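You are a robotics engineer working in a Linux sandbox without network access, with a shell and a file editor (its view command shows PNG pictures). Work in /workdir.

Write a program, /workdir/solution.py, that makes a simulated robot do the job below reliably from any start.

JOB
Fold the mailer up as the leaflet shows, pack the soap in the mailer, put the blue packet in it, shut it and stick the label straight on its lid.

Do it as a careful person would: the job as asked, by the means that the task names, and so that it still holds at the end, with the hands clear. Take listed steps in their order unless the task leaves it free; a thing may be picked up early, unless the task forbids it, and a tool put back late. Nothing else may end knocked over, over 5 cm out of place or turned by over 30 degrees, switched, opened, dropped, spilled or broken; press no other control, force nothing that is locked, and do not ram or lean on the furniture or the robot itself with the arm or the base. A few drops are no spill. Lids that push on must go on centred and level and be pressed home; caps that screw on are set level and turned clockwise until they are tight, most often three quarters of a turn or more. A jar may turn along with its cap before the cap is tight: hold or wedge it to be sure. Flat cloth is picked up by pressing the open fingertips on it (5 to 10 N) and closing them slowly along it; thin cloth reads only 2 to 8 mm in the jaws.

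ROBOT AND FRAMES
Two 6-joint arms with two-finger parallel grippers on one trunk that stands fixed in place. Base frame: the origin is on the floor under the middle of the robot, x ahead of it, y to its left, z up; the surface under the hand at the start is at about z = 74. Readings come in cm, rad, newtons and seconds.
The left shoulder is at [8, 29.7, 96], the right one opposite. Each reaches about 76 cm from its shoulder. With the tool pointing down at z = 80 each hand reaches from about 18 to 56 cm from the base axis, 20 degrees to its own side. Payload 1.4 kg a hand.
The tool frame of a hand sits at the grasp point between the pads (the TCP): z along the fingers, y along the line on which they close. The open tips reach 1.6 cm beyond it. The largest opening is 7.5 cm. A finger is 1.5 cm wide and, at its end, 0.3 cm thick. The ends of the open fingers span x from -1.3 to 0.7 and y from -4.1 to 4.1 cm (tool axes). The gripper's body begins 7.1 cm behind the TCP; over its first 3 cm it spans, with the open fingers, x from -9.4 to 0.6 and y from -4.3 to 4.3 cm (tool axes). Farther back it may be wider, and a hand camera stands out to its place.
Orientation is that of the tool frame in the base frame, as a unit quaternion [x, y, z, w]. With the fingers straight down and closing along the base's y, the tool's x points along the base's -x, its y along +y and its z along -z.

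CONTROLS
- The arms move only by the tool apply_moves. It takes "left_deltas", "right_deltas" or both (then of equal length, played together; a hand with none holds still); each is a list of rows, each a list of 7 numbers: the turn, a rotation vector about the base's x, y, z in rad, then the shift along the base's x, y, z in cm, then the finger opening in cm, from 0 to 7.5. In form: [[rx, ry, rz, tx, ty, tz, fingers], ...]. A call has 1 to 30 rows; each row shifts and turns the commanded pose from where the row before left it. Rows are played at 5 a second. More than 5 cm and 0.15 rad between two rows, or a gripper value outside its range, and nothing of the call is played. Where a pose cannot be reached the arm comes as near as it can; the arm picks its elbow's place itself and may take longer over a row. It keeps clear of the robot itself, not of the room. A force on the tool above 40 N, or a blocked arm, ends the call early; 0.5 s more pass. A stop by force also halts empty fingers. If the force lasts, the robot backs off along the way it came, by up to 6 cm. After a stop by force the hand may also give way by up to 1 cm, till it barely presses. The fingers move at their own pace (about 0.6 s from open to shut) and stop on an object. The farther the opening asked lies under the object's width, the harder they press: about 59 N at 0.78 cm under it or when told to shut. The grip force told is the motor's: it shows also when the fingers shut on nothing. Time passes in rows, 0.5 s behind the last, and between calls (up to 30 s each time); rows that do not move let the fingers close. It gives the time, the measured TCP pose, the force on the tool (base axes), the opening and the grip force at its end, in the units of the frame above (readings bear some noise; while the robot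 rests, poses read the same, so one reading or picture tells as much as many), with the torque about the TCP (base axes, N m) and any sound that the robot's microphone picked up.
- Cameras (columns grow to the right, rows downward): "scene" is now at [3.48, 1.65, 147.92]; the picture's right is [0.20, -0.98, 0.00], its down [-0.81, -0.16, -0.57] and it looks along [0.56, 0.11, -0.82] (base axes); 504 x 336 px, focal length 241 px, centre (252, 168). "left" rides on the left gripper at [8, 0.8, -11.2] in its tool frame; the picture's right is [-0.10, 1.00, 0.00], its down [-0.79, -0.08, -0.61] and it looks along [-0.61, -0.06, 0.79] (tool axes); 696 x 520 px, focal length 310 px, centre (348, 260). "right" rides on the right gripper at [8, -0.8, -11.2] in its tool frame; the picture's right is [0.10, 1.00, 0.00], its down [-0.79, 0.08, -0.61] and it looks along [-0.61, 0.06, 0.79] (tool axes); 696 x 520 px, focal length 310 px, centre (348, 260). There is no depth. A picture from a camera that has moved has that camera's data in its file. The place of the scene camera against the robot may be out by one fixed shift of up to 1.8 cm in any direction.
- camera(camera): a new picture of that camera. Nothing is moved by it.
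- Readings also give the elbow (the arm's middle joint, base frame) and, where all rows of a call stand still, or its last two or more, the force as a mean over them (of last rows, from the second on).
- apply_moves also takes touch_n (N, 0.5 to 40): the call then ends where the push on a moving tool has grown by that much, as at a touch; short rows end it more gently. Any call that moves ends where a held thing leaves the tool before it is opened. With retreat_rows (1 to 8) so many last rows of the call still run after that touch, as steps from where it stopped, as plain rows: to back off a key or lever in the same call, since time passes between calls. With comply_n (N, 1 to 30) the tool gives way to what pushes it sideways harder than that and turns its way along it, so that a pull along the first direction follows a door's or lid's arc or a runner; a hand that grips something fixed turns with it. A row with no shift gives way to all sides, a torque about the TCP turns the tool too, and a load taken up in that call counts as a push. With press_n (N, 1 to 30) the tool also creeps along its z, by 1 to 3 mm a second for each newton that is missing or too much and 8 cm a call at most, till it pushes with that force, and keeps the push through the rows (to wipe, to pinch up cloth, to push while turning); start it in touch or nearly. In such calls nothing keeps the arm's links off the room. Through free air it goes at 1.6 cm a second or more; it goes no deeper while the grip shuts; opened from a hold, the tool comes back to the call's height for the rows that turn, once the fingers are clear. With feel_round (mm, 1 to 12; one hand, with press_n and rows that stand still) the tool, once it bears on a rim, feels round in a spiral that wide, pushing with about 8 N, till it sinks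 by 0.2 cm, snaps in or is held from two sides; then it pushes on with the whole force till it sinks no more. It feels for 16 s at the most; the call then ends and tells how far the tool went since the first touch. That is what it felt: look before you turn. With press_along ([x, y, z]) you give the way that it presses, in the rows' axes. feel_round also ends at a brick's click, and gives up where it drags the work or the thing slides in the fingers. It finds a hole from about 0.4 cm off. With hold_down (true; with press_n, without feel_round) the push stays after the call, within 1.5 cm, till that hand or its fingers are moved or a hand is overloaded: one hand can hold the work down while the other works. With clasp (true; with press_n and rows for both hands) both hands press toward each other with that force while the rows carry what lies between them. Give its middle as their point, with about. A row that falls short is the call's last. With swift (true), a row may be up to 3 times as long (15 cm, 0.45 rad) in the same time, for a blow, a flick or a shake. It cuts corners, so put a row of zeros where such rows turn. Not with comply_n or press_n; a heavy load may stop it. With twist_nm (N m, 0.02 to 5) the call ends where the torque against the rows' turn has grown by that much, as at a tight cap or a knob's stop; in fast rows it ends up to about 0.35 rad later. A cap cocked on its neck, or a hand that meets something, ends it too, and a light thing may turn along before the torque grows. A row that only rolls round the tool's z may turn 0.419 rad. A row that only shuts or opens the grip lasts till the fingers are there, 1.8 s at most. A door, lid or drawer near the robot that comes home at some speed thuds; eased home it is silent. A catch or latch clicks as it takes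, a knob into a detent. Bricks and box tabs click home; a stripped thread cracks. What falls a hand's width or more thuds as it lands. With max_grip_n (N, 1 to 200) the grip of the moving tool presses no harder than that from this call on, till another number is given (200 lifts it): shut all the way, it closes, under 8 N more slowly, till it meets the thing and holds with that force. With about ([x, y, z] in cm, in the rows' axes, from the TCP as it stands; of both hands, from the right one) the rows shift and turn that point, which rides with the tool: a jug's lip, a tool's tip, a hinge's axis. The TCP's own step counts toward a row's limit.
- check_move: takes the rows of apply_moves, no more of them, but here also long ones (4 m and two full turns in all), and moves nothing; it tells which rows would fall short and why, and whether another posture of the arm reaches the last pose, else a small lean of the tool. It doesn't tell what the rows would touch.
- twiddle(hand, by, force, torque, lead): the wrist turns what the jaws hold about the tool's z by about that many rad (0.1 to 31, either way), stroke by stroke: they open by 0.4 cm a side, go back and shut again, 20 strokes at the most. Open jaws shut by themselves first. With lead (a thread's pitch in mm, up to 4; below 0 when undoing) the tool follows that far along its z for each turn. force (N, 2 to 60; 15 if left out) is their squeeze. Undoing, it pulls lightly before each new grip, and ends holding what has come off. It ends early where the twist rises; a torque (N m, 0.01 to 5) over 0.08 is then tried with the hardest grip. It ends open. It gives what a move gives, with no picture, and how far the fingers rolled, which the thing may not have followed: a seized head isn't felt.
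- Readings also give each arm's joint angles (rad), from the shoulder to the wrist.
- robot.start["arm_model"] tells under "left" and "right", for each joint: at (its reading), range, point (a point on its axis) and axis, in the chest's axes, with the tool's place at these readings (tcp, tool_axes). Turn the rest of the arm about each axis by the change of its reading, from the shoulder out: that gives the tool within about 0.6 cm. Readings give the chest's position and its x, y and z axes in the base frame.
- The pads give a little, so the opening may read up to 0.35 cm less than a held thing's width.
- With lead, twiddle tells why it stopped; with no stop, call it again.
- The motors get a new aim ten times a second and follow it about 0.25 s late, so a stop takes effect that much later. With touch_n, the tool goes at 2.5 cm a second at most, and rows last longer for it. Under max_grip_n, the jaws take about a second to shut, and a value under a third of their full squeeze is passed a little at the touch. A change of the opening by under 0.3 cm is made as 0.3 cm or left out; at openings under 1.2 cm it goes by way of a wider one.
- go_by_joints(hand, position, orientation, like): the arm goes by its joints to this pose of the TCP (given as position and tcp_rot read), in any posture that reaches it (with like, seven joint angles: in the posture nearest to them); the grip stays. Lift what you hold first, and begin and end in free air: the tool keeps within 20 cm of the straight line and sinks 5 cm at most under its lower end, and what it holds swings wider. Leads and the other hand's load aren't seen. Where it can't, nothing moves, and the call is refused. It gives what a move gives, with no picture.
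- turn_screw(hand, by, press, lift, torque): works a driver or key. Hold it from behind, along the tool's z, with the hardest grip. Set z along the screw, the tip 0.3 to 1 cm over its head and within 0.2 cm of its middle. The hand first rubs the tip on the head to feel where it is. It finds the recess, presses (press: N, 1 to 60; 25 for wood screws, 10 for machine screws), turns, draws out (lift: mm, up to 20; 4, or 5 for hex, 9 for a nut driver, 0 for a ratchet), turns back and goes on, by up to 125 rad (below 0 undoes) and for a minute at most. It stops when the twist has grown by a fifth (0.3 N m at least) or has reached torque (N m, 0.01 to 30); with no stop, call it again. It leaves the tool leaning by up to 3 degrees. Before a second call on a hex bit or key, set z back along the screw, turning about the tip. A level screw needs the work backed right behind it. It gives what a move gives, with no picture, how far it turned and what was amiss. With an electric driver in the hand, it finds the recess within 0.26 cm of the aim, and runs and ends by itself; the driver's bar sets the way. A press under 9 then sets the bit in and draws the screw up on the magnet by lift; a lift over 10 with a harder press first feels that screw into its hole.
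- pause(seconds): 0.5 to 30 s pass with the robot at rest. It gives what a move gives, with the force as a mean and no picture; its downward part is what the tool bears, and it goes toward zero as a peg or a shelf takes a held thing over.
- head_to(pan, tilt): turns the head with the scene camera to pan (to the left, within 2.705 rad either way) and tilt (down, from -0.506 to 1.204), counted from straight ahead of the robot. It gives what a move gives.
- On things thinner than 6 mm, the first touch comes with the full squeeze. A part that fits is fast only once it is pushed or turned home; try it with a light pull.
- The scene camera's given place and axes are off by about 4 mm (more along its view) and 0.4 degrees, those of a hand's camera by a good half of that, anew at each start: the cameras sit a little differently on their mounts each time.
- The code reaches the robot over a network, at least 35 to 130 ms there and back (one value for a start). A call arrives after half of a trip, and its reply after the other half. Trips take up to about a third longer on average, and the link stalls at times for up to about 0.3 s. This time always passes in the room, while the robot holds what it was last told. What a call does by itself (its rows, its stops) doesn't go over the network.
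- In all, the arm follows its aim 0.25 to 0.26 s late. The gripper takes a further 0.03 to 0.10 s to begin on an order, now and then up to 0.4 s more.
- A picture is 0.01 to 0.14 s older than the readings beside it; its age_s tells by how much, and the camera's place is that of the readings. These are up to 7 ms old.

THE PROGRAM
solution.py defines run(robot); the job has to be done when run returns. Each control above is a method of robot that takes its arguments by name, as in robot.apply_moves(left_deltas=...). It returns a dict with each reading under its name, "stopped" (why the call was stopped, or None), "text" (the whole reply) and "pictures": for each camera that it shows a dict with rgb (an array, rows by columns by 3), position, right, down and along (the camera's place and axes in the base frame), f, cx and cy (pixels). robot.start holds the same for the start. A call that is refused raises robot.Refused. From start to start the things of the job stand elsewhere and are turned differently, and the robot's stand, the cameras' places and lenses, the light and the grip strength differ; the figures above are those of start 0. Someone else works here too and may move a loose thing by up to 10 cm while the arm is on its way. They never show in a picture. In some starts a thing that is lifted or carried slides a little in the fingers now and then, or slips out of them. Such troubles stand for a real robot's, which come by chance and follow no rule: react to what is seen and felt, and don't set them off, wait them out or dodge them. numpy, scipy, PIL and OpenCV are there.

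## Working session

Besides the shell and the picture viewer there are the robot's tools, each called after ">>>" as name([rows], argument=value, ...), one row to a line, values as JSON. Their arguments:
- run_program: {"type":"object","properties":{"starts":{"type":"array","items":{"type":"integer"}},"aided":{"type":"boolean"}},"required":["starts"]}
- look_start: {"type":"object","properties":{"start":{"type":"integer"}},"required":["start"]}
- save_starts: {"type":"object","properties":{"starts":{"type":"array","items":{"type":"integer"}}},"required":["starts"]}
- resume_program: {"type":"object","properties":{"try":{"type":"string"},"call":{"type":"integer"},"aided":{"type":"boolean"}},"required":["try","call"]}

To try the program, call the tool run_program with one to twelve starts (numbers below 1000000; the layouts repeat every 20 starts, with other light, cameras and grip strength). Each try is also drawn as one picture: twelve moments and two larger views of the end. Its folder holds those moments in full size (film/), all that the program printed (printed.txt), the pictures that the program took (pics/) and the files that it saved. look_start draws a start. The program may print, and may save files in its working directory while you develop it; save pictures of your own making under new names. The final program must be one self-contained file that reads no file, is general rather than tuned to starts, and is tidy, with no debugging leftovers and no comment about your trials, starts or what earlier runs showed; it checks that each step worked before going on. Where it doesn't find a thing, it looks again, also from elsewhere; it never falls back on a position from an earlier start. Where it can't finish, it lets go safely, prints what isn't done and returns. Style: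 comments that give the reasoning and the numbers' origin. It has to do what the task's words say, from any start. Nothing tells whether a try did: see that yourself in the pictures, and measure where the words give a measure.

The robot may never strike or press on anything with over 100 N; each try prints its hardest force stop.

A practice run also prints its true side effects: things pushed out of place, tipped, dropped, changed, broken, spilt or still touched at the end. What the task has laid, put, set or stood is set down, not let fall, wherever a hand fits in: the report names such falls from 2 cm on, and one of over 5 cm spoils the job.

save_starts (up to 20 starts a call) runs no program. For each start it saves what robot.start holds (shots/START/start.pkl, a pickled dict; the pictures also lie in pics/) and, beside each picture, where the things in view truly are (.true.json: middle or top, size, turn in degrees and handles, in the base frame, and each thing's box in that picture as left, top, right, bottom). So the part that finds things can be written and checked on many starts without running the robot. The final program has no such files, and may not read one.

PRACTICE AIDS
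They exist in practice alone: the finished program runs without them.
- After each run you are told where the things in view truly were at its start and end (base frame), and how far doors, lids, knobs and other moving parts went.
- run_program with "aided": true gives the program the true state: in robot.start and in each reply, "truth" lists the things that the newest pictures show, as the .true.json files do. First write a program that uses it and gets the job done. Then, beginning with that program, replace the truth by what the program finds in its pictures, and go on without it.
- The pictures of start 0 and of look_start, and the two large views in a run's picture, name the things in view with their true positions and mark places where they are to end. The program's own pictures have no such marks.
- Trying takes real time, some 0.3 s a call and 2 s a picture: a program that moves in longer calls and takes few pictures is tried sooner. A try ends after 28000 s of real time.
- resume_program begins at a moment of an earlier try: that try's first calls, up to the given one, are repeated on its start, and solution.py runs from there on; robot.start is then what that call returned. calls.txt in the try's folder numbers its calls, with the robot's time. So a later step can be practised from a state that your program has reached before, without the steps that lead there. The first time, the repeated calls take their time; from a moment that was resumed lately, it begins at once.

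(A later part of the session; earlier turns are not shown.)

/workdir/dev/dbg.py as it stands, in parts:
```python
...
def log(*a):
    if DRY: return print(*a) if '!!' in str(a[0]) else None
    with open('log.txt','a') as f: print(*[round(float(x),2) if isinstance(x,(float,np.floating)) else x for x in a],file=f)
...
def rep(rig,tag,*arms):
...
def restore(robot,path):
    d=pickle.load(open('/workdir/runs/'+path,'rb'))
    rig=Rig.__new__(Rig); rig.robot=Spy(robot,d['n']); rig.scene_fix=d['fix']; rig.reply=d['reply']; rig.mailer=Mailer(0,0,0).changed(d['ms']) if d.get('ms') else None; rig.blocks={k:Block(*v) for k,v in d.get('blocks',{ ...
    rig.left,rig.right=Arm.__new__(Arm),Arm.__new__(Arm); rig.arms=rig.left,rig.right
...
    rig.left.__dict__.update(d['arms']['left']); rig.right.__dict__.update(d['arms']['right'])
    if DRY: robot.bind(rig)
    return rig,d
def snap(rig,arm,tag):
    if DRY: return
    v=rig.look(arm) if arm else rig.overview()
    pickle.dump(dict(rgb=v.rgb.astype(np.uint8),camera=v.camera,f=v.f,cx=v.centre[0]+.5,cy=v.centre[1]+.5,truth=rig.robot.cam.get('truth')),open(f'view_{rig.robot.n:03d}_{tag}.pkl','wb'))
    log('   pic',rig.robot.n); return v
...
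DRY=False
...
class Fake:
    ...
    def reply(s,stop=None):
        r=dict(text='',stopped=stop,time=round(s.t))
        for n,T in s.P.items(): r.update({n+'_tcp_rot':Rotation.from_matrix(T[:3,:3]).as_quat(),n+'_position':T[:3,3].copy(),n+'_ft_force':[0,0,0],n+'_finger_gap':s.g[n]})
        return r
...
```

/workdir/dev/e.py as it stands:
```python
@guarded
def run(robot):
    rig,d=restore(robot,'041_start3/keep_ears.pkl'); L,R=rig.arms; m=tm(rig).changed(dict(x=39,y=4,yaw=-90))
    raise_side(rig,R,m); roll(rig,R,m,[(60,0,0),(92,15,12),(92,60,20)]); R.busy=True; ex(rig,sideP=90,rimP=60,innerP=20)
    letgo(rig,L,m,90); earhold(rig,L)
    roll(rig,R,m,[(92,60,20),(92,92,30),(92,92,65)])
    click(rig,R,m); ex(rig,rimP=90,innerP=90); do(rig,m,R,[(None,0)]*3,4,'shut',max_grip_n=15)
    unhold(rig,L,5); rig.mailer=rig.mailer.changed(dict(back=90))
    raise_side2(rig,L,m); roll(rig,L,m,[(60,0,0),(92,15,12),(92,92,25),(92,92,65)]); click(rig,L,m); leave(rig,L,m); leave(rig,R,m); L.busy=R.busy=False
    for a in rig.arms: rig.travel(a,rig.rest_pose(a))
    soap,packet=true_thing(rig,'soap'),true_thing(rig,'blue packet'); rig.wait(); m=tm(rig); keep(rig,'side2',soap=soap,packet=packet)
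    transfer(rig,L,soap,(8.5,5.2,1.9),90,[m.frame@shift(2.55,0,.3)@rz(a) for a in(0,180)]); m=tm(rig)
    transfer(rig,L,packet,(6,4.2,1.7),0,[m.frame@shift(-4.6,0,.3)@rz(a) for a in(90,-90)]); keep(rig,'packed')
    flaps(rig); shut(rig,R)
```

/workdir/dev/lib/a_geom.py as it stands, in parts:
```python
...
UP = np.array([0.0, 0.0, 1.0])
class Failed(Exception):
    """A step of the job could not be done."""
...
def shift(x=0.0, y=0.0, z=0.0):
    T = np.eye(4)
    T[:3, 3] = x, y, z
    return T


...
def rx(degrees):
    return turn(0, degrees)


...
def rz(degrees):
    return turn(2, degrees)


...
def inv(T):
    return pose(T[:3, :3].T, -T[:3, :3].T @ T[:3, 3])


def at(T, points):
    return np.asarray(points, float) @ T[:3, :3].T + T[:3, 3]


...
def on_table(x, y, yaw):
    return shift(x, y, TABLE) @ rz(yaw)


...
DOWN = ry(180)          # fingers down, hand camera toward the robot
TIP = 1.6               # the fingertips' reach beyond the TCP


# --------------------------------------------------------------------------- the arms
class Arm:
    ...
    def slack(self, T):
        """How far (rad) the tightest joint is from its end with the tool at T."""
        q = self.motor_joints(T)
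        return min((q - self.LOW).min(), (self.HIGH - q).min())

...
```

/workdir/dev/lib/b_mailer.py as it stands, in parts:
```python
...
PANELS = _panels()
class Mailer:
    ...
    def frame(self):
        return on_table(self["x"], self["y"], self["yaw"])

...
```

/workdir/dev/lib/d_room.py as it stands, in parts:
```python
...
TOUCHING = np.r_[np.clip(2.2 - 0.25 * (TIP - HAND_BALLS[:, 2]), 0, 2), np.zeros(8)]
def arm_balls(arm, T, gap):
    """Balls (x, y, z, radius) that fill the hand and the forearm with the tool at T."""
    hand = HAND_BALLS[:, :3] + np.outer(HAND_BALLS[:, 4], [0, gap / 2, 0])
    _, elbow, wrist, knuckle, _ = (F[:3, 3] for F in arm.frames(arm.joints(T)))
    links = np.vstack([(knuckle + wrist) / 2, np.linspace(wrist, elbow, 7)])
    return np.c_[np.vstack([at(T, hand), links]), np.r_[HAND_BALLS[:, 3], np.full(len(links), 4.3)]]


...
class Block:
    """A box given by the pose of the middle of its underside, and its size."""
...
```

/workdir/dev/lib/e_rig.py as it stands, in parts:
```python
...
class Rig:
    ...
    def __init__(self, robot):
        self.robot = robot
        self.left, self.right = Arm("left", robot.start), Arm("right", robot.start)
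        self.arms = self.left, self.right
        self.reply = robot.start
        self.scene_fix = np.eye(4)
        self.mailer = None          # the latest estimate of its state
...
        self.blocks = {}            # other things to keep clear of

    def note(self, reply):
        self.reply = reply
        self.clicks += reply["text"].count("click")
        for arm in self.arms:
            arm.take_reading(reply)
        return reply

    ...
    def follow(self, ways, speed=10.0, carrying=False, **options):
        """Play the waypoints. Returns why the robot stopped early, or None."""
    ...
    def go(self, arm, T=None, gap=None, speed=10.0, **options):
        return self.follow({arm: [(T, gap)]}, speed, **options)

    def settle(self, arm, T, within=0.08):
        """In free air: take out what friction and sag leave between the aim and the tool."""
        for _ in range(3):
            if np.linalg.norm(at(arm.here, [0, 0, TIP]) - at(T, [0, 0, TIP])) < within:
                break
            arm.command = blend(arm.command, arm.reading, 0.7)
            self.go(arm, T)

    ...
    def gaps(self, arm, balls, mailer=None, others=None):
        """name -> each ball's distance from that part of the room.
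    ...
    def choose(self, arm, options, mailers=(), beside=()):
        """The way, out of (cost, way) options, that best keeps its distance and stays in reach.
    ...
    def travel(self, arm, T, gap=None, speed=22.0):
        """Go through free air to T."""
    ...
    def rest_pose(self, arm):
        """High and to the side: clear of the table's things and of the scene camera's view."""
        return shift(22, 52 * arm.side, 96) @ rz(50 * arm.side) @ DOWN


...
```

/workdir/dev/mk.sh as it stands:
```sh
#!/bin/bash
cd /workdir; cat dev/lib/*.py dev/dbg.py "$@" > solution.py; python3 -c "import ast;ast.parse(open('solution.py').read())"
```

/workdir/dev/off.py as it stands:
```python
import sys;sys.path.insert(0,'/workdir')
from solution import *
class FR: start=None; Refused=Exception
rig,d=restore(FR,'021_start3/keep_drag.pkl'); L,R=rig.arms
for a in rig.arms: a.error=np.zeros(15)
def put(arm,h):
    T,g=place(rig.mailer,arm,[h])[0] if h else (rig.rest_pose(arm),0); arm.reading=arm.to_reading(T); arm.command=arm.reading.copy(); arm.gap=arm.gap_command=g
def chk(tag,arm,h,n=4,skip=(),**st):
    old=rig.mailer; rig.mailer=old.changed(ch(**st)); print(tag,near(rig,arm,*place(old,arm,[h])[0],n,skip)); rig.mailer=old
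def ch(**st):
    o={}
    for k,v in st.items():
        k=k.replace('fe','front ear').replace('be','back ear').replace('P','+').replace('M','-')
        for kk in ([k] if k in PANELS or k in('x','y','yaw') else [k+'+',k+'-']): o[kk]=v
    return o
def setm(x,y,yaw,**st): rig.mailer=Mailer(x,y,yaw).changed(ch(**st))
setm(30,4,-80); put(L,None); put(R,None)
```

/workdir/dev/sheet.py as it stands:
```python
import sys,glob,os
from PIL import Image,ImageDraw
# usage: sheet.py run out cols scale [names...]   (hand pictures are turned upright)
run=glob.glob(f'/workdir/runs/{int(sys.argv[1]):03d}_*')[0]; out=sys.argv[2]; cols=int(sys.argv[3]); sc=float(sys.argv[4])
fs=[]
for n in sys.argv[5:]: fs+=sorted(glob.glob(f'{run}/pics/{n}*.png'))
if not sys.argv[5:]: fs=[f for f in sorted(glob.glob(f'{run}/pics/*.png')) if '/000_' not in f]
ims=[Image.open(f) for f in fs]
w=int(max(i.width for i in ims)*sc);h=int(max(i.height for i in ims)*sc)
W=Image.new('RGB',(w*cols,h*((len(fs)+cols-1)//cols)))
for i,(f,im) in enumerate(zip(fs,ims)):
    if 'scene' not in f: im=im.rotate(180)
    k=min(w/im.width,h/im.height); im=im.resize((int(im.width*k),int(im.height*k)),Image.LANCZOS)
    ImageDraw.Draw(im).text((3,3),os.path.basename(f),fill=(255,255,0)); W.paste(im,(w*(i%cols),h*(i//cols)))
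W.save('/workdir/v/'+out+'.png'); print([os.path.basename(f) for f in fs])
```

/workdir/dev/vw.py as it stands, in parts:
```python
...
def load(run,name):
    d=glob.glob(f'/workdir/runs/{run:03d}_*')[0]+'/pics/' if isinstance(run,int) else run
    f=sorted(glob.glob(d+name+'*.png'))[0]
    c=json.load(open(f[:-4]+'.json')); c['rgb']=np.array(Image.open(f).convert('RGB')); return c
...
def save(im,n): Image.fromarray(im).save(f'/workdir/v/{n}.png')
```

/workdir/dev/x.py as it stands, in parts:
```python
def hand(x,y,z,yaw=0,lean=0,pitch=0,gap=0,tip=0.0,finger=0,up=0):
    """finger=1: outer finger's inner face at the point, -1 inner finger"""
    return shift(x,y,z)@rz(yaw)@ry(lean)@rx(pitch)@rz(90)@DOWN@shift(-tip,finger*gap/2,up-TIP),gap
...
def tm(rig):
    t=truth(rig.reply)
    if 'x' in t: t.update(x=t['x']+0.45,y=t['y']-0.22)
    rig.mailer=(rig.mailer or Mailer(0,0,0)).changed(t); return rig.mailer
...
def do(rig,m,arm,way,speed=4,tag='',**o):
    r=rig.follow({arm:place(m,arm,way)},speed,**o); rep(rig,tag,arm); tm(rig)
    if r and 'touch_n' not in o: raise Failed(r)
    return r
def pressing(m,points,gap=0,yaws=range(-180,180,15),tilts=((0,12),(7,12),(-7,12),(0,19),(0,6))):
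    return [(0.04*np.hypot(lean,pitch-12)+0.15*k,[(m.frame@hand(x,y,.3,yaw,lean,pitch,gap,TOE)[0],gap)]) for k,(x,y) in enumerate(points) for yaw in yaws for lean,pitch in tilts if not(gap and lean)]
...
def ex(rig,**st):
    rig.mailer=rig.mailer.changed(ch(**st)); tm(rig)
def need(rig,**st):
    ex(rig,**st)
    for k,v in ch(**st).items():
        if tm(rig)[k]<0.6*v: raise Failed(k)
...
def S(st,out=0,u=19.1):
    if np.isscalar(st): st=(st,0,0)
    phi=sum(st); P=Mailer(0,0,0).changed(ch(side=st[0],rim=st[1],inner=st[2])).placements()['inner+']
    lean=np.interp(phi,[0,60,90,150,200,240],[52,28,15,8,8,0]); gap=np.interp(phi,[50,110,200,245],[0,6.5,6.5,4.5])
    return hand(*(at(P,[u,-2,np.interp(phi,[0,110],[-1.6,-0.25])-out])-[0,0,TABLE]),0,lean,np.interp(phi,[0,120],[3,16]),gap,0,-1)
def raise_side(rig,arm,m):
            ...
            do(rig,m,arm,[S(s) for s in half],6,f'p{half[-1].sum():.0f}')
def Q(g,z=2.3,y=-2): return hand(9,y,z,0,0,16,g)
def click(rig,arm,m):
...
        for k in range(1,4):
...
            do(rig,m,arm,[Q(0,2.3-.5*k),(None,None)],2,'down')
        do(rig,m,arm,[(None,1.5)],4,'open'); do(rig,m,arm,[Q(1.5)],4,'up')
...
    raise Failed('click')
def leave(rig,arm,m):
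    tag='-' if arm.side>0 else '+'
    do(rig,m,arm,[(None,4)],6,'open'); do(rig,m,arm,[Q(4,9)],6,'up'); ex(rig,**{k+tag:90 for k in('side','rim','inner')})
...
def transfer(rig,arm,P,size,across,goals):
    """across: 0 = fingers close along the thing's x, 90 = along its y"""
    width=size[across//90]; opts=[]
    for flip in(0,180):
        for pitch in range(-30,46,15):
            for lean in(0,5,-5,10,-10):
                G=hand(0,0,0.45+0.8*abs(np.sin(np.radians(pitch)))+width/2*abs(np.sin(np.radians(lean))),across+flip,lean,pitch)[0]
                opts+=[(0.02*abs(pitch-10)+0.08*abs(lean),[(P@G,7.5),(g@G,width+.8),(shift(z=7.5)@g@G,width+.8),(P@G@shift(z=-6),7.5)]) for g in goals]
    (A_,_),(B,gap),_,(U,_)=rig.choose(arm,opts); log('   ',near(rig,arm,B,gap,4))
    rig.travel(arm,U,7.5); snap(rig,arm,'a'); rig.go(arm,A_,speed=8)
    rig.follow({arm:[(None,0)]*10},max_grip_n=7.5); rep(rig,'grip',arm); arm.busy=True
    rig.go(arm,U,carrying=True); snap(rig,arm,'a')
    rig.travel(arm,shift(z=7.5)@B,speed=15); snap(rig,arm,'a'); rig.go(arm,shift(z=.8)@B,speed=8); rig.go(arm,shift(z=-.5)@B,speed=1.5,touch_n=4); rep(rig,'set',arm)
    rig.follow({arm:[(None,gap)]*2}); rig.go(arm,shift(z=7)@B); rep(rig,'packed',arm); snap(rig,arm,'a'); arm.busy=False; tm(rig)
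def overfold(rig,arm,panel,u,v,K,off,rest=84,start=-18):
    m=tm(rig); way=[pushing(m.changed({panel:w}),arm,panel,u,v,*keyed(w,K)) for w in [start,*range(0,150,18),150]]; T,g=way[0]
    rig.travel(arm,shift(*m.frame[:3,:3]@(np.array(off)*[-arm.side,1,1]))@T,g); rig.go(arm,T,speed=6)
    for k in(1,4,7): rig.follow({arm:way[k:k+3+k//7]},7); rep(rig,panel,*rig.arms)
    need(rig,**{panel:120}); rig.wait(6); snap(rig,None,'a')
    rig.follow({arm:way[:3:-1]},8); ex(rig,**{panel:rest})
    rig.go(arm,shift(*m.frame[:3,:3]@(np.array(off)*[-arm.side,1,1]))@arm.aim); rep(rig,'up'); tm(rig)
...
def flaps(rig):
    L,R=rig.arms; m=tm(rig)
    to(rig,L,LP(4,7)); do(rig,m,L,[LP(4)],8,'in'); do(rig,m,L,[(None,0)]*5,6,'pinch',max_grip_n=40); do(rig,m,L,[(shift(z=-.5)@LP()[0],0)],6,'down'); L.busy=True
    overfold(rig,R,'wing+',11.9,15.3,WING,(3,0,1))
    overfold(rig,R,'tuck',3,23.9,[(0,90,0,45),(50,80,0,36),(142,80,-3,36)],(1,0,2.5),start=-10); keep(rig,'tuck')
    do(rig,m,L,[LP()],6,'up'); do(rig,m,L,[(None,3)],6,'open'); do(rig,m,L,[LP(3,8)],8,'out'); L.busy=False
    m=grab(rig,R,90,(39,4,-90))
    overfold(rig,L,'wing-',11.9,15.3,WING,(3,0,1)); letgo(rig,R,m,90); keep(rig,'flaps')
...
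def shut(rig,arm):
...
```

```bash
cd /workdir; python3 - <<'E'
s=open('dev/x.py').read()
a=s.index("def heard"); b=s.index("def leave")
s=s[:a]+'''def click(rig,arm,m):
    c=rig.clicks-DRY
    for g,z in((3,1.9),(2.2,1.8),(1.35,2.2)): do(rig,m,arm,[Q(g,z),(None,None)],3,f'g{g}',max_grip_n=45)
    for n in(7,7,10):
        do(rig,m,arm,[Q(0)]+[(None,None)]*8,4,'shut',max_grip_n=n); log(rig.reply.get(arm.name+'_grasp_force'))
        for k in range(1,4):
            if rig.clicks>c: break
            do(rig,m,arm,[Q(0,2.3-.5*k),(None,None)],2,'down')
        do(rig,m,arm,[(None,1.5)],4,'open'); do(rig,m,arm,[Q(1.5)],4,'up')
        if rig.clicks>c: return snap(rig,arm,'a')
    raise Failed('click')
'''+s[b:]
s=s.replace("[(None,0)]*8},max_grip_n=10)","[(None,0)]*10},max_grip_n=7.5)")
open('dev/x.py','w').write(s)
s=open('dev/lib/e_rig.py').read()
s=s.replace("        self.blocks = {}            # other","        self.clicks = 0             # how many have been heard\n        self.blocks = {}            # other")
s=s.replace("        self.reply = reply\n","        self.reply = reply\n        self.clicks += reply[\"text\"].count(\"click\")\n")
open('dev/lib/e_rig.py','w').write(s)
s=open('dev/dbg.py').read()
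s=s.replace("rig.left.busy=rig.right.busy=False","rig.left.busy=rig.right.busy=False; rig.clicks=0")
open('dev/dbg.py','w').write(s)
s=open('dev/e.py').read()
s=s.replace("do(rig,m,R,[(None,2)],4,'open'); do(rig,m,R,[Q(2),(None,0),(None,0),(None,0)],4,'shut',max_grip_n=15)","do(rig,m,R,[(None,0)]*3,4,'shut',max_grip_n=15)")
open('dev/e.py','w').write(s)
E
dev/dry
```

```text
keep side2 80
keep packed 126
keep tuck 176
keep flaps 207
keep shut 237
```

>>> resume_program(try="041_start3", call=165, aided=true)

```text
start 3: the program ran to its end; ended at 641 s after 128 calls; force stops 0; side effects: pk box lid is still touched; pk box left dust is still touched; pk box flap is still touched; picture: runs/046_start3/film.png
truly, at the start (base frame, cm): mailer middle [37.1, 0.1, 74.1], turned -84.0 degrees; soap middle [57.1, 25.3, 74.9], turned -99.0 degrees; mailer inside top [37.5, 0.1, 74.3], turned -84.0 degrees; blue packet middle [35.8, 36.7, 74.8], turned -66.0 degrees; label middle [54.3, -26.1, 81.5], turned -86.0 degrees; mailer right front ear middle [30.6, -11.9, 74.1], turned to -0.0 degrees (shut 90.0, open 0.0); mailer right outer wall middle [38.3, -11.8, 74.1], turned to -0.0 degrees (shut 90.0, open 0.0); mailer front wall middle [29.3, -0.7, 74.1], turned to 0.0 degrees (shut 90.0, open 0.0); mailer right wall top middle [38.7, -14.8, 74.1], turned to -0.0 degrees (shut 90.0, open 0.0); mailer right inner wall middle [39.0, -17.7, 74.1], turned to 0.0 degrees (shut 90.0, open 0.0); mailer right back ear middle [45.9, -10.2, 74.1], turned to 0.0 degrees (shut 90.0, open 0.0); mailer left inner wall middle [35.2, 17.9, 74.1], turned to -0.0 degrees (shut 90.0, open 0.0); mailer back wall middle [44.8, 0.9, 74.1], turned to -0.0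 degrees (shut 90.0, open 0.0); mailer left wall top middle [35.5, 15.0, 74.1], turned to -0.0 degrees (shut 90.0, open 0.0); mailer left outer wall middle [35.8, 12.0, 74.1], turned to -0.0 degrees (shut 90.0, open 0.0); mailer left front ear middle [28.3, 10.4, 74.1], turned to -0.0 degrees (shut 90.0, open 0.0)
truly, at the end (base frame, cm): mailer middle [39.5, 4.6, 74.1], turned -93.0 degrees; soap middle [39.8, 1.8, 75.2], turned -92.0 degrees; mailer inside top [39.9, 4.6, 74.3], turned -93.0 degrees; blue packet middle [40.6, 8.3, 75.1], turned 179.0 degrees; label middle [54.3, -26.1, 81.5], turned -86.0 degrees; mailer left lid wing middle [45.1, 14.4, 84.5], turned to 0.3 degrees (shut 90.0, open 0.0); mailer tuck flap middle [42.9, 4.4, 91.2], turned to 39.5 degrees (shut 90.0, open 0.0); mailer lid middle [44.5, 4.3, 84.4], turned to 1.3 degrees (shut 90.0, open 0.0); mailer left wall top middle [40.0, 13.6, 79.5], turned to 79.7 degrees (shut 90.0, open 0.0); mailer left back ear middle [42.9, 13.4, 76.7], turned to 89.4 degrees (shut 90.0, open 0.0); mailer right lid wing middle [42.1, -3.9, 84.5], turned to 85.7 degrees (shut 90.0, open 0.0); mailer left inner wall middle [40.0, 13.2, 77.0], turned to 99.4 degrees (shut 90.0, open 0.0); mailer left outer wall middle [40.0, 14.0, 76.8], turned to 89.6 degrees (shut 90.0, open 0.0); mailer back wall middle [44.6, 4.3, 76.8], turned to 89.9 degrees (shut 90.0, open 0.0); mailer left front ear middle [37.1, 13.8, 76.7], turned to 89.4 degrees (shut 90.0, open 0.0); mailer right wall top middle [39.0, -4.4, 79.5], turned to 80.5 degrees (shut 90.0, open 0.0)
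truly, parts that move: mailer right front ear turns from 90 (shut) to 0 (open) degrees: -0 at the start, -0 to 90.1 on the way, 89.4 at the end; mailer right outer wall turns from 90 (shut) to 0 (open) degrees: -0 at the start, -0 to 90.5 on the way, 89.5 at the end; mailer front wall turns from 90 (shut) to 0 (open) degrees: 0 at the start, 0 to 91.2 on the way, 89.6 at the end; mailer right wall top turns from 90 (shut) to 0 (open) degrees: -0 at the start, -0.2 to 98.4 on the way, 80.5 at the end; mailer right inner wall turns from 90 (shut) to 0 (open) degrees: 0 at the start, 0 to 109.3 on the way, 98.6 at the end; mailer right back ear turns from 90 (shut) to 0 (open) degrees: 0 at the start, 0 to 97.7 on the way, 89.4 at the end; mailer left inner wall turns from 90 (shut) to 0 (open) degrees: -0 at the start, -0.1 to 108.7 on the way, 99.4 at the end; mailer back wall turns from 90 (shut) to 0 (open) degrees: -0 at the start, -0 to 89.9 on the way, 89.9 at the end
```

```bash
cd /workdir; dev/lg 200 170 | tail -n +23 | grep -v '^   pic' | grep -v ' p[0-9]* l:'
```

```text
456 g2.2 r:e[0.3,0.5,0.1] 1.6 F[0,0,3] g2.13 | inner+=70 rim+=92
457 g1.35 r:e[0.2,0.3,-0.2] 1.2 F[0,0,-4] g1.38 | inner+=100 rim+=73 the right forearm leant on something, up to 8 N
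459 shut r:e[0.2,0.4,-0.2] 1.2 F[1,1,-1] g1.38 | the right forearm leant on something, up to 4 N
4.3
460 down r:e[0.2,0.3,0.2] 1.0 F[-1,0,6] g1.38 |
462 down r:e[0.2,0.3,0.4] 1.0 F[0,0,8] g1.4 |
463 down r:e[0.3,0.2,0.6] 1.0 F[0,0,10] g1.43 |
464 open r:e[0.3,0.2,0.6] 1.0 F[-1,1,12] g1.43 |
465 up r:e[0.3,0.3,-0.2] 1.3 F[1,1,-1] g1.35 | tilt=2 z=0.3 inner+=102 fe-=89 be-=90 side-=3
468 shut r:e[0.2,0.2,-0.1] 1.0 F[1,1,-1] g0.98 | inner+=109 rim+=71
4.0
470 down r:e[0.2,0.1,-0.0] 0.7 F[1,0,0] g0.87 | inner+=107 rim+=73 side-=1
471 down r:e[0.2,0.0,0.1] 0.5 F[0,0,4] g0.87 | tilt=0 z=-0.1
472 down r:e[0.1,0.1,0.5] 0.5 F[1,0,16] g0.87 |
473 open r:e[-0.1,-0.0,-0.1] 0.8 F[0,1,0] g1.47 | inner+=101 rim+=78
474 up r:e[-0.1,-0.0,-0.2] 0.8 F[-1,0,0] g1.47 |
477 shut r:e[-0.1,0.1,-0.2] 0.6 F[0,-1,-1] g0.93 |
9.7
478 down r:e[-0.1,0.1,0.2] 0.7 F[-1,-2,7] g0.93 | rim+=80
479 down r:e[-0.1,0.0,0.6] 0.7 F[-1,0,12] g0.93 | heard: click
480 open r:e[-0.2,-0.1,0.1] 0.9 F[0,0,0] g1.53 | inner+=99
481 up r:e[-0.1,-0.0,-0.1] 0.8 F[0,0,-1] g1.53 |
483 shut r:e[-0.1,0.1,-0.1] 0.5 F[-1,0,0] g0.88 |
484 unhold | be-=82 fe-=83
491 tilt r:e[-0.2,-0.2,-0.1] 1.0 F[0,2,1] g0.88 | tilt=8 z=1.4 back=89
493 in l:e[0.0,0.2,-0.0] 0.6 F[1,0,-1] g0.0 | inner-=3 rim-=4 side-=7
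495 down r:e[-0.1,-0.1,0.1] 1.0 F[-1,-1,3] g0.88 l:e[0.1,0.3,0.0] 1.0 F[1,2,-1] g1.09 | tilt=0 z=0.1 inner-=9 rim-=10 side-=47 fe-=86
505 g3 l:e[0.2,-0.5,0.4] 1.7 F[0,-1,1] g3.03 | inner-=50
506 g2.2 l:e[0.1,-0.4,0.4] 1.2 F[0,0,1] g2.19 | inner-=61
507 g1.35 l:e[0.1,-0.2,0.2] 1.0 F[1,1,0] g1.48 | inner-=94 rim-=76
510 shut l:e[0.1,-0.2,0.2] 1.0 F[1,0,-1] g1.44 |
8.0
511 down l:e[0.0,-0.1,0.5] 1.0 F[0,1,5] g1.44 | inner-=96
512 down l:e[0.0,-0.1,0.6] 0.9 F[-2,1,13] g1.47 |
514 down l:e[0.3,-0.1,0.8] 1.0 F[-4,4,6] g1.22 | inner-=105 rim-=70 the left forearm leant on something, up to 11 N
516 open l:e[0.5,-0.1,0.9] 1.6 F[1,0,1] g1.49 | inner-=99 rim-=74 the left forearm leant on something, up to 10 N
517 up l:e[0.3,-0.1,0.2] 1.0 F[0,0,-2] g1.48 | tilt=2 rim+=82
520 shut l:e[0.2,0.2,0.2] 0.6 F[2,0,0] g0.93 | y=4.5 inner-=109 rim-=72
9.3
521 down l:e[0.1,0.2,0.4] 0.6 F[0,1,1] g0.92 |
522 down l:e[0.2,0.2,0.5] 0.5 F[0,1,7] g0.92 | tilt=0 inner-=106 rim-=74
524 down l:e[0.2,0.2,0.9] 0.5 F[-4,2,11] g0.93 | inner-=100 rim-=80 the left forearm leant on something, up to 8 N heard: click
526 open l:e[0.3,0.2,1.0] 0.8 F[0,0,0] g1.53 | the left forearm leant on something, up to 7 N
527 up l:e[0.1,0.1,0.1] 0.5 F[0,0,0] g1.53 |
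528 open l:e[0.0,-0.0,0.1] 0.4 F[0,1,-1] g4.03 |
530 up l:e[-0.1,0.1,0.1] 0.4 F[0,1,0] g4.03 |
531 open r:e[-0.2,0.0,0.0] 0.9 F[-1,0,0] g3.98 |
533 up r:e[-0.2,0.1,-0.2] 1.1 F[1,1,0] g3.98 |
KEEP side2 call 248
    slack 1.09 front:0.0@-0,5 floor:0.5@1,0 lid:0.6@-0,7 table:0.8@1,0
556 grip l:e[-0.1,-0.2,0.3] 0.3 F[0,1,0] g5.22 |
568 set l:e[0.0,0.0,0.0] 0.0 F[1,-1,-2] g5.22 | stopped in row 5 (left hand): the force on the tool changed by as much
571 packed l:e[-0.2,0.3,-0.3] 0.4 F[1,-1,-1] g6.02 |
    slack 1.09 front:-0.3@-0,5 lid:0.2@-0,7 floor:0.5@1,0 back:0.7@-0,5
582 grip l:e[-0.2,0.1,-0.2] 0.5 F[1,0,1] g5.93 |
593 set l:e[0.0,0.0,0.0] 0.0 F[-2,1,0] g5.93 | x=39.6 the left forearm leant on something, up to 13 N stopped in row 5 (left hand): the force on the tool changed by as mu
596 packed l:e[-0.3,0.2,-0.3] 1.0 F[1,0,0] g6.83 |
KEEP packed call 274
602 in l:e[-0.3,0.2,-0.2] 1.0 F[2,1,-1] g4.13 |
605 pinch l:e[-0.2,0.2,-0.1] 0.6 F[0,-1,0] g0.23 | yaw=-92
606 down l:e[-0.2,0.1,0.2] 0.6 F[-2,4,7] g0.23 |
616 wing+ l:e[-0.3,0.1,0.3] 1.0 F[-3,2,3] g0.24 r:e[0.7,-0.2,-0.0] 2.7 F[4,0,0] g0.0 | wing+=16
618 wing+ l:e[-0.3,0.0,0.3] 1.0 F[-1,2,5] g0.24 r:e[0.4,-0.3,0.1] 2.1 F[1,-1,0] g0.0 | wing+=79
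620 wing+ l:e[-0.3,0.0,0.3] 1.1 F[-1,1,4] g0.23 r:e[-0.4,-0.4,-0.5] 1.2 F[-1,-1,1] g0.0 | wing+=146
631 up | wing+=86
638 tuck l:e[-0.3,0.0,0.3] 1.2 F[-3,2,4] g0.23 r:e[1.4,0.1,0.0] 2.8 F[4,-1,2] g0.0 | tuck=9
639 tuck l:e[-0.3,0.0,0.3] 1.4 F[-4,3,5] g0.24 r:e[2.4,0.7,1.0] 6.4 F[4,-2,6] g0.0 | tuck=29
641 tuck l:e[-0.3,0.0,0.3] 1.5 F[-3,2,4] g0.24 r:e[2.5,1.3,1.5] 7.0 F[2,0,8] g0.0 | tuck=40
    need(rig,**{panel:120}); rig.wait(6); snap(rig,None,'a')
    ~~~~^^^^^^^^^^^^^^^^^^^
  File "solution.py", line 1024, in need
    if tm(rig)[k]<0.6*v: raise Failed(k)
                         ^^^^^^^^^^^^^^^
<run_path>.Failed: tuck
```

```bash
cd /workdir; ls runs/046_start3/pics | grep png | tr '\n' ' '; grep -n "leant" -r runs/*/log.txt | cut -c1-60,90-200 | head -20; sed -n 12,24p runs/046_start3/log.txt | cut -c1-200; python3 dev/sheet.py 46 a 4 0.55
```

```text
211_right.png 214_right.png 226_left.png 232_left.png 258_right.png 263_left.png 289_left.png 296_scene.png 297_scene.png 300_left.png 304_left.png 306_left.png 311_left.png 314_left.png 318_left.png 320_left.png 325_left.png 337_scene.png runs/019_start3/log.txt:44:271.3 rel | x=28.9 y=13.0 yaw=-86 rim+=8 side+=79 the right forearm leant on something, up to 6 N
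runs/027_start3/log.txt:4:169.4 press r:e[2.11,-1.04,5.27] 1=5.0 yaw=-52.9 the right forearm leant on something, up to 7 N
runs/038_start3/log.txt:11:512 lean r:e[-0.1,0.2,0.5] 3.2 F[orearm leant on something, up to 14 N
runs/046_start3/log.txt:23:457 g1.35 r:e[0.2,0.3,-0.2] 1.2 Fim+=73 the right forearm leant on something, up to 8 N
runs/046_start3/log.txt:24:459 shut r:e[0.2,0.4,-0.2] 1.2 F[earm leant on something, up to 4 N
runs/046_start3/log.txt:64:514 down l:e[0.3,-0.1,0.8] 1.0 F[m-=70 the left forearm leant on something, up to 11 N
runs/046_start3/log.txt:65:516 open l:e[0.5,-0.1,0.9] 1.6 F[=74 the left forearm leant on something, up to 10 N
runs/046_start3/log.txt:71:524 down l:e[0.2,0.2,0.9] 0.5 F[-m-=80 the left forearm leant on something, up to 8 N heard: click
runs/046_start3/log.txt:72:526 open l:e[0.3,0.2,1.0] 0.8 F[0m leant on something, up to 7 N
runs/046_start3/log.txt:95:593 set l:e[0.0,0.0,0.0] 0.0 F[-2 forearm leant on something, up to 13 N stopped in row 5 (left hand): the force on the tool changed by as much
443 touch l:e[-0.4,0.1,0.2] 0.8 F[-3,0,6] g4.26 | rim+=65 inner+=17 side-=1 be+=93
444 in l:e[-0.4,0.2,0.1] 1.3 F[0,1,5] g3.33 | be+=90
445 in l:e[-0.0,0.2,0.2] 0.5 F[0,1,10] g2.53 | fe-=86 be-=86
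447 press l:e[-0.1,0.2,0.2] 0.6 F[0,2,11] g2.51 |
   pic 185
449 p193 r:e[-0.2,-0.1,0.0] 0.4 F[0,0,2] g6.44 | rim+=86
450 p214 r:e[-0.2,-0.1,0.0] 0.5 F[-2,-4,5] g5.88 | rim+=98 inner+=27
452 p232 r:e[0.0,0.0,0.0] 0.0 F[0,0,2] g5.07 | x=39.1 inner+=44 be-=88 stopped in row 3 (right hand): the held thing left the tool; the comma
453 p249 r:e[0.3,0.5,0.1] 1.5 F[1,1,2] g4.48 | side+=89 inner+=49
454 g3 r:e[0.2,0.6,0.1] 1.6 F[0,1,2] g3.02 | inner+=58
456 g2.2 r:e[0.3,0.5,0.1] 1.6 F[0,0,3] g2.13 | inner+=70 rim+=92
457 g1.35 r:e[0.2,0.3,-0.2] 1.2 F[0,0,-4] g1.38 | inner+=100 rim+=73 the right forearm leant on something, up to 8 N
459 shut r:e[0.2,0.4,-0.2] 1.2 F[1,1,-1] g1.38 | the right forearm leant on something, up to 4 N
['211_right.png', '214_right.png', '226_left.png', '232_left.png', '258_right.png', '263_left.png', '289_left.png', '296_scene.png', '297_scene.png', '300_left.png', '304_left.png', '306_left.png', '311_left.png', '314_left.png', '318_left.png', '320_left.png', '325_left.png', '337_scene.png']
```

View /workdir/v/a.png

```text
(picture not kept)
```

```bash
cd /workdir; python3 - <<'E'
from PIL import Image
import json,glob
a=Image.open('runs/041_start3/pics/246_right.png').rotate(180).crop((480,80,696,240)).resize((864,640),Image.LANCZOS)
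b=Image.open('runs/046_start3/pics/296_scene.png').crop((320,100,390,170)).resize((640,640),Image.LANCZOS)
W=Image.new('RGB',(1504,640)); W.paste(a,(0,0)); W.paste(b,(864,0)); W.resize((1128,480)).save('v/a.png')
for f in glob.glob('shots/17/pics/*.true.json'):
    for t in json.load(open(f)):
        if 'label' in t['name']: print(f[-22:],t)
E
```

```text
Traceback (most recent call last):
  File "<stdin>", line 8, in <module>
TypeError: string indices must be integers, not 'str'
```

View /workdir/v/a.png

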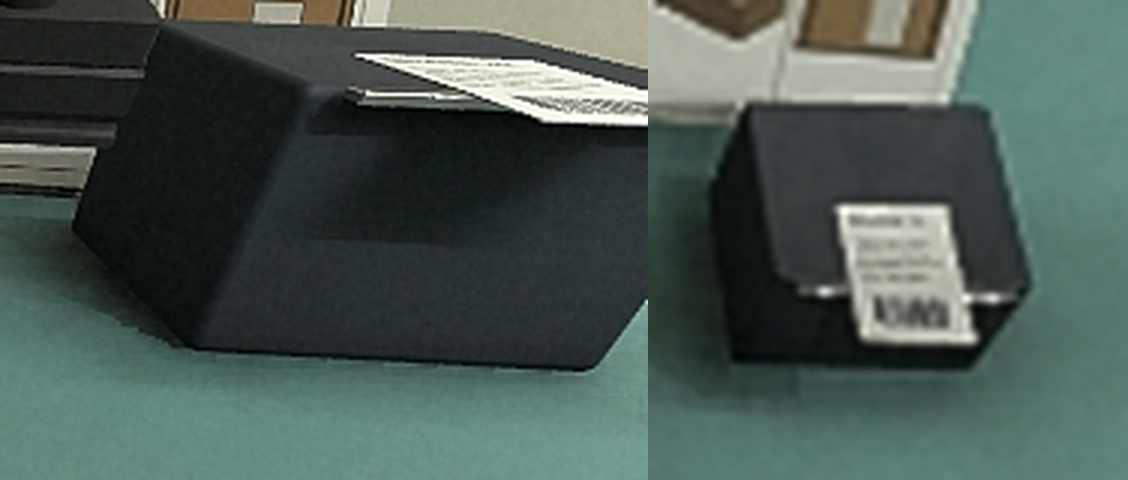

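```bash
cd /workdir; cat tab.py | head -20; cat > dev/o6.py <<'E'
from off import *
import json,glob
def things(s):
    o={}
    for f in glob.glob(f'/workdir/shots/{s}/pics/*.true.json'):
        d=json.load(open(f)); d=d if isinstance(d,list) else [v for v in d.values() if isinstance(v,list)][0]
        for t in d: o[t['name']]=t
    return o
SHUT=dict(front=90,back=90,fe=90,be=90,side=90,rim=90,inner=90,lid=90,tuck=90,wing=90)
def LG(e,phi,flip,g=0): return shift(y=-2.45)@rx(-e)@rz(phi)@hand(0,0,0,-90*flip,90*flip,0)[0]
if __name__=='__main__':
  for s in range(20):
    t=things(s)['label']; P=on_table(*t['centre'][:2],t['yaw']); setm(39,4,-90,**SHUT)
    rig.blocks=dict(feeder=Block(P@shift(y=4.56),(12,11.8,7.5))); out=[]
    for e in(20,30,40,50):
        best=(-9,)
        for phi in range(-60,61,10):
            for flip in(1,-1):
                r=9
                for T,g in((P@shift(z=7.5)@LG(e,phi,flip),2.5),(P@shift(y=-2.5,z=7.8)@LG(e,phi,flip),2.5),(rig.mailer.frame@shift(1.7,0.2,6.3)@LG(e,phi,flip),0)):
                    G=rig.gaps(R,arm_balls(R,T,g)); r=min(r,10*R.slack(T)-.8,*[(v+(TOUCHING*.6 if k in PANELS or k=='feeder' else 0)).min() for k,v in G.items()])
                best=max(best,(round(r,1),-abs(phi),phi,flip))
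        out.append(f'{e}: {best[0]} {best[2:]}')
    print(s,t['centre'][:2],t['yaw'],*out,sep=' | ')
E
cd dev; python3 o6.py
```

```text
import json,glob
for s in range(20):
    T={}
    for f in glob.glob(f'shots/{s}/pics/*.true.json'):
        for t in json.load(open(f))['things']: T[t['name']]=t
    o=f'{s:2d} '
    for n in ['mailer','soap','blue packet','label']:
        t=T.get(n)
        o+= f"{n[:4]} {t['centre']} {t['size']} {t['yaw']} | " if t else f'{n} - | '
    print(o)
    print('     ',[k for k in T if not k.startswith('mailer') and k not in('soap','blue packet','label')], T.get('mailer inside',{}).get('size'))
0 | [54.4, -24.5] | -110.0 | 20: -0.2 (-20, -1) | 30: 1.3 (-20, -1) | 40: 1.7 (0, -1) | 50: 1.8 (0, -1)
1 | [34.0, -24.0] | -110.0 | 20: -4.1 (-40, 1) | 30: -3.7 (-30, -1) | 40: -1.0 (-30, -1) | 50: 1.1 (-20, -1)
2 | [52.2, -25.3] | -88.0 | 20: -0.2 (-20, -1) | 30: 1.3 (-20, -1) | 40: 1.7 (0, -1) | 50: 1.8 (0, -1)
3 | [54.3, -26.1] | -86.0 | 20: -0.2 (-20, -1) | 30: 1.3 (-20, -1) | 40: 1.7 (0, -1) | 50: 1.8 (0, -1)
4 | [41.8, -21.0] | -69.0 | 20: -2.7 (40, 1) | 30: -0.5 (40, 1) | 40: 0.6 (20, -1) | 50: 1.7 (-10, -1)
5 | [49.3, -33.8] | -103.0 | 20: -0.2 (-20, -1) | 30: 1.3 (-20, -1) | 40: 1.7 (0, -1) | 50: 1.8 (0, -1)
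6 | [56.8, -36.5] | -128.0 | 20: -0.2 (-20, -1) | 30: 1.3 (-20, -1) | 40: 1.7 (0, -1) | 50: 1.8 (0, -1)
7 | [52.2, -21.8] | -82.0 | 20: -0.2 (-20, -1) | 30: 1.3 (-20, -1) | 40: 1.7 (0, -1) | 50: 1.8 (0, -1)
8 | [39.8, -30.1] | -97.0 | 20: -0.8 (-30, -1) | 30: 0.4 (-30, -1) | 40: 1.6 (-20, -1) | 50: 1.7 (-10, -1)
9 | [45.2, -34.3] | -74.0 | 20: -2.7 (40, 1) | 30: -0.5 (40, 1) | 40: 0.7 (-10, -1) | 50: 1.6 (-20, -1)
10 | [44.8, -46.1] | -84.0 | 20: -2.7 (40, 1) | 30: -0.5 (-10, -1) | 40: 1.2 (-20, -1) | 50: 0.9 (-20, -1)
11 | [36.6, -40.2] | -60.0 | 20: -3.0 (40, 1) | 30: -1.5 (40, 1) | 40: -0.5 (30, 1) | 50: -0.7 (40, 1)
12 | [53.7, -37.1] | -79.0 | 20: -0.8 (-20, -1) | 30: 1.3 (-20, -1) | 40: 1.7 (-10, -1) | 50: 1.7 (-10, -1)
13 | [32.6, -28.8] | -79.0 | 20: -3.7 (60, -1) | 30: -3.3 (60, 1) | 40: -1.3 (60, 1) | 50: -0.5 (50, 1)
14 | [46.1, -30.4] | -126.0 | 20: -0.2 (-20, -1) | 30: 1.3 (-20, -1) | 40: 1.7 (0, -1) | 50: 1.8 (0, -1)
15 | [42.2, -24.4] | -114.0 | 20: -0.2 (-20, -1) | 30: 1.3 (-20, -1) | 40: 1.7 (0, -1) | 50: 1.8 (0, -1)
16 | [31.6, -42.2] | -96.0 | 20: -2.7 (40, 1) | 30: -0.8 (50, 1) | 40: -0.3 (50, 1) | 50: -0.5 (50, 1)
17 | [36.7, -18.0] | -58.0 | 20: -2.7 (40, 1) | 30: -0.5 (40, 1) | 40: -0.0 (40, 1) | 50: 0.4 (10, -1)
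18 | [40.4, -26.1] | -108.0 | 20: -0.2 (-20, -1) | 30: 1.3 (-20, -1) | 40: 1.7 (0, -1) | 50: 1.8 (0, -1)
19 | [33.5, -31.4] | -70.0 | 20: -2.8 (60, 1) | 30: -1.1 (60, 1) | 40: -0.3 (50, 1) | 50: -0.5 (50, 1)
```

```bash
cd /workdir; python3 - <<'E'
s=open('dev/lib/e_rig.py').read()
s=s.replace('''    def settle(self''','''    def push(self, arm, way, speed=8.0):
        """Follow the waypoints against a load, aiming ahead by what the soft wrist gives."""
        for T, gap in way:
            for _ in range(3):
                give = at(arm.aim, FINGERTIP) - at(arm.here, FINGERTIP)
                if self.go(arm, shift(*0.9 * np.clip(give, -3, 3) * [1, 1, 0.5]) @ T, gap, speed):
                    raise Failed(f"the {arm.name} hand was stopped")
                if np.linalg.norm(at(arm.here, FINGERTIP) - at(T, FINGERTIP)) < 0.6:
                    break

    def settle(self''')
s=s.replace("at(arm.here, [0, 0, TIP]) - at(T, [0, 0, TIP])","at(arm.here, FINGERTIP) - at(T, FINGERTIP)")
open('dev/lib/e_rig.py','w').write(s)
s=open('dev/lib/a_geom.py').read()
s=s.replace("beyond the TCP\n","beyond the TCP\nFINGERTIP = TIP * UP\n",1)
open('dev/lib/a_geom.py','w').write(s)
s=open('dev/x.py').read()
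s=s.replace("for k in(1,4,7): rig.follow({arm:way[k:k+3+k//7]},7); rep(rig,panel,*rig.arms)","for k in(1,3,5,7): rig.push(arm,way[k:k+2]); rep(rig,panel,arm)").replace("[start,*range(0,150,18),150]","[start,*range(18,150,18)]").replace("rig.follow({arm:way[:3:-1]},8); ex(rig,**{panel:rest})","rig.follow({arm:way[:2:-1]},8); ex(rig,**{panel:rest})")
s=s.replace("def Q(g,z=2.3,y=-2): return hand(9,y,z,0,0,16,g)","def Q(g,z=2.3,y=-1.6): return hand(9,y,z,0,0,24,g)").replace("np.interp(phi,[0,120],[3,16])","np.interp(phi,[0,120,220],[3,16,24])")
s=s.replace("overfold(rig,R,'tuck',3,23.9","overfold(rig,R,'tuck',3,24.1")
s+='''def lab(rig,tag):
    for t in rig.reply.get('truth',[]):
        if t['name'].startswith('label'): log('   ',tag,{k:v for k,v in t.items() if k not in('box',)})
def label(rig,P,e=60,phi=-15,flip=-1):
    L,R=rig.arms; m=tm(rig)
    def G(F,y,z,e,g): return F@shift(0,y,z)@rx(-e)@rz(phi)@hand(0,0,0,-90*flip,90*flip,0,g,0,flip)[0],g
    F=P@shift(0,-3.75,7.5); c,s=np.cos(np.radians(e)),np.sin(np.radians(e))
    def step(tag,way,speed=4,**o): rig.follow({R:way},speed,**o); rep(rig,tag,R); lab(rig,tag); snap(rig,R,'a')
    rig.travel(R,*G(F,1.5*c-2.5,-1.5*s+1,e,4))
    step('in',[G(F,1.5*c-1,-1.5*s,e,4),G(F,1.5*c+.1,-1.5*s,e,4)])
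    step('hook',[G(F,1.35,0,e,4)],2)
    step('shut',[G(F,1.4,0.2,e,g) for g in(3,2,1,0,0,0,0)],5,max_grip_n=30)
    step('peel',[G(F,7.5-6.1*np.cos(w),6.1*np.sin(w),e,0) for w in(.25,.5)],3)
    step('peel',[G(F,7.5-r*np.cos(w),r*np.sin(w),e,0) for r,w in((6.2,.75),(6.6,.9),(10,.95))],3); snap(rig,None,'a'); R.busy=True
    F=m.frame@shift(1.7,3.9,5.6); e=35
    arcp=lambda w,r=6.1,z=0,g=0: G(F,-r*np.cos(np.radians(w)),z+r*np.sin(np.radians(w)),e,g)
    rig.travel(R,*arcp(e,z=2.5),speed=12); step('over',[arcp(e,z=1)]); snap(rig,None,'a')
    W=rig.choose(L,[(c,[(m.frame@shift(y=y)@inv(m.frame)@shift(z=5.3)@w[0][0],w[0][1]) for y in(0,-2)]) for c,w in pressing(m,[(1.7,2.6)],2.5,(0,180,90,-90,45,-45))],beside=[arcp(6)])
    rig.travel(L,shift(0,5,6)@W[0][0],W[0][1]); snap(rig,L,'a')
    step('touch',[arcp(e),arcp(e-6)],2); step('lay',[arcp(w) for w in(22,15,8)],3); snap(rig,L,'a')
    for T,g in W:
        rig.follow({L:[(shift(z=1)@L.here,g),(shift(z=1)@T,g)]}); rig.go(L,shift(z=-1.5)@T,speed=2,touch_n=8); rep(rig,'press',L)
    step('open',[arcp(8,g=g) for g in(1,2,2)]); step('out',[arcp(5,9,g=2),arcp(20,14,g=2)],3); R.busy=False
    rig.travel(R,rig.rest_pose(R)); snap(rig,L,'a')
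    for y in(-2,-3.5):
        T=m.frame@shift(y=y)@inv(m.frame)@W[1][0]
        rig.follow({L:[(shift(z=1)@L.here,g),(shift(z=1)@T,g)]}); rig.go(L,shift(z=-1.5)@T,speed=2,touch_n=8); rep(rig,'press',L)
    rig.go(L,shift(z=8)@T); snap(rig,L,'a'); lab(rig,'end')
'''
open('dev/x.py','w').write(s)
E
cat > dev/e.py <<'E'
@guarded
def run(robot):
    rig,d=restore(robot,'046_start3/keep_packed.pkl'); L,R=rig.arms
    flaps(rig); shut(rig,R); need(rig,lid=120)
    label(rig,on_table(54.75,-26.32,-86))
E
dev/dry
```

```text
keep tuck 54
keep flaps 87
keep shut 117
   !! left arm -1.4 label:rig.follow({L:[(shift(z=1)@L.here,g),(sh
   !! left arm -0.7 label:rig.follow({L:[(shift(z=1)@L.here,g),(sh
   !! left arm -1.7 label:rig.follow({L:[(shift(z=1)@L.here,g),(sh
   !! right arm -2.0 step:def step(tag,way,speed=4,**o): rig.follo
   !! right arm -1.7 step:def step(tag,way,speed=4,**o): rig.follo
   !! right arm -1.9 label:rig.travel(R,rig.rest_pose(R)); snap(rig
```

```bash
cd /workdir; python3 - <<'E'
s=open('dev/x.py').read()
s=s.replace("pressing(m,[(1.7,2.6)],2.5,(0,180,90,-90,45,-45))],beside=[arcp(6)])","pressing(m,[(1.7,2.6)],0,range(-180,180,30),[(l,p) for l in(-30,-15,0,15,30) for p in(12,25,38)])],beside=[arcp(6,g=2),arcp(e),arcp(20,14,g=2)])")
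open('dev/x.py','w').write(s)
E
dev/dry
```

```text
keep tuck 54
keep flaps 87
keep shut 117
   !! right arm -0.2 step:def step(tag,way,speed=4,**o): rig.follo
   !! right trunk -0.6 step:def step(tag,way,speed=4,**o): rig.follo
```

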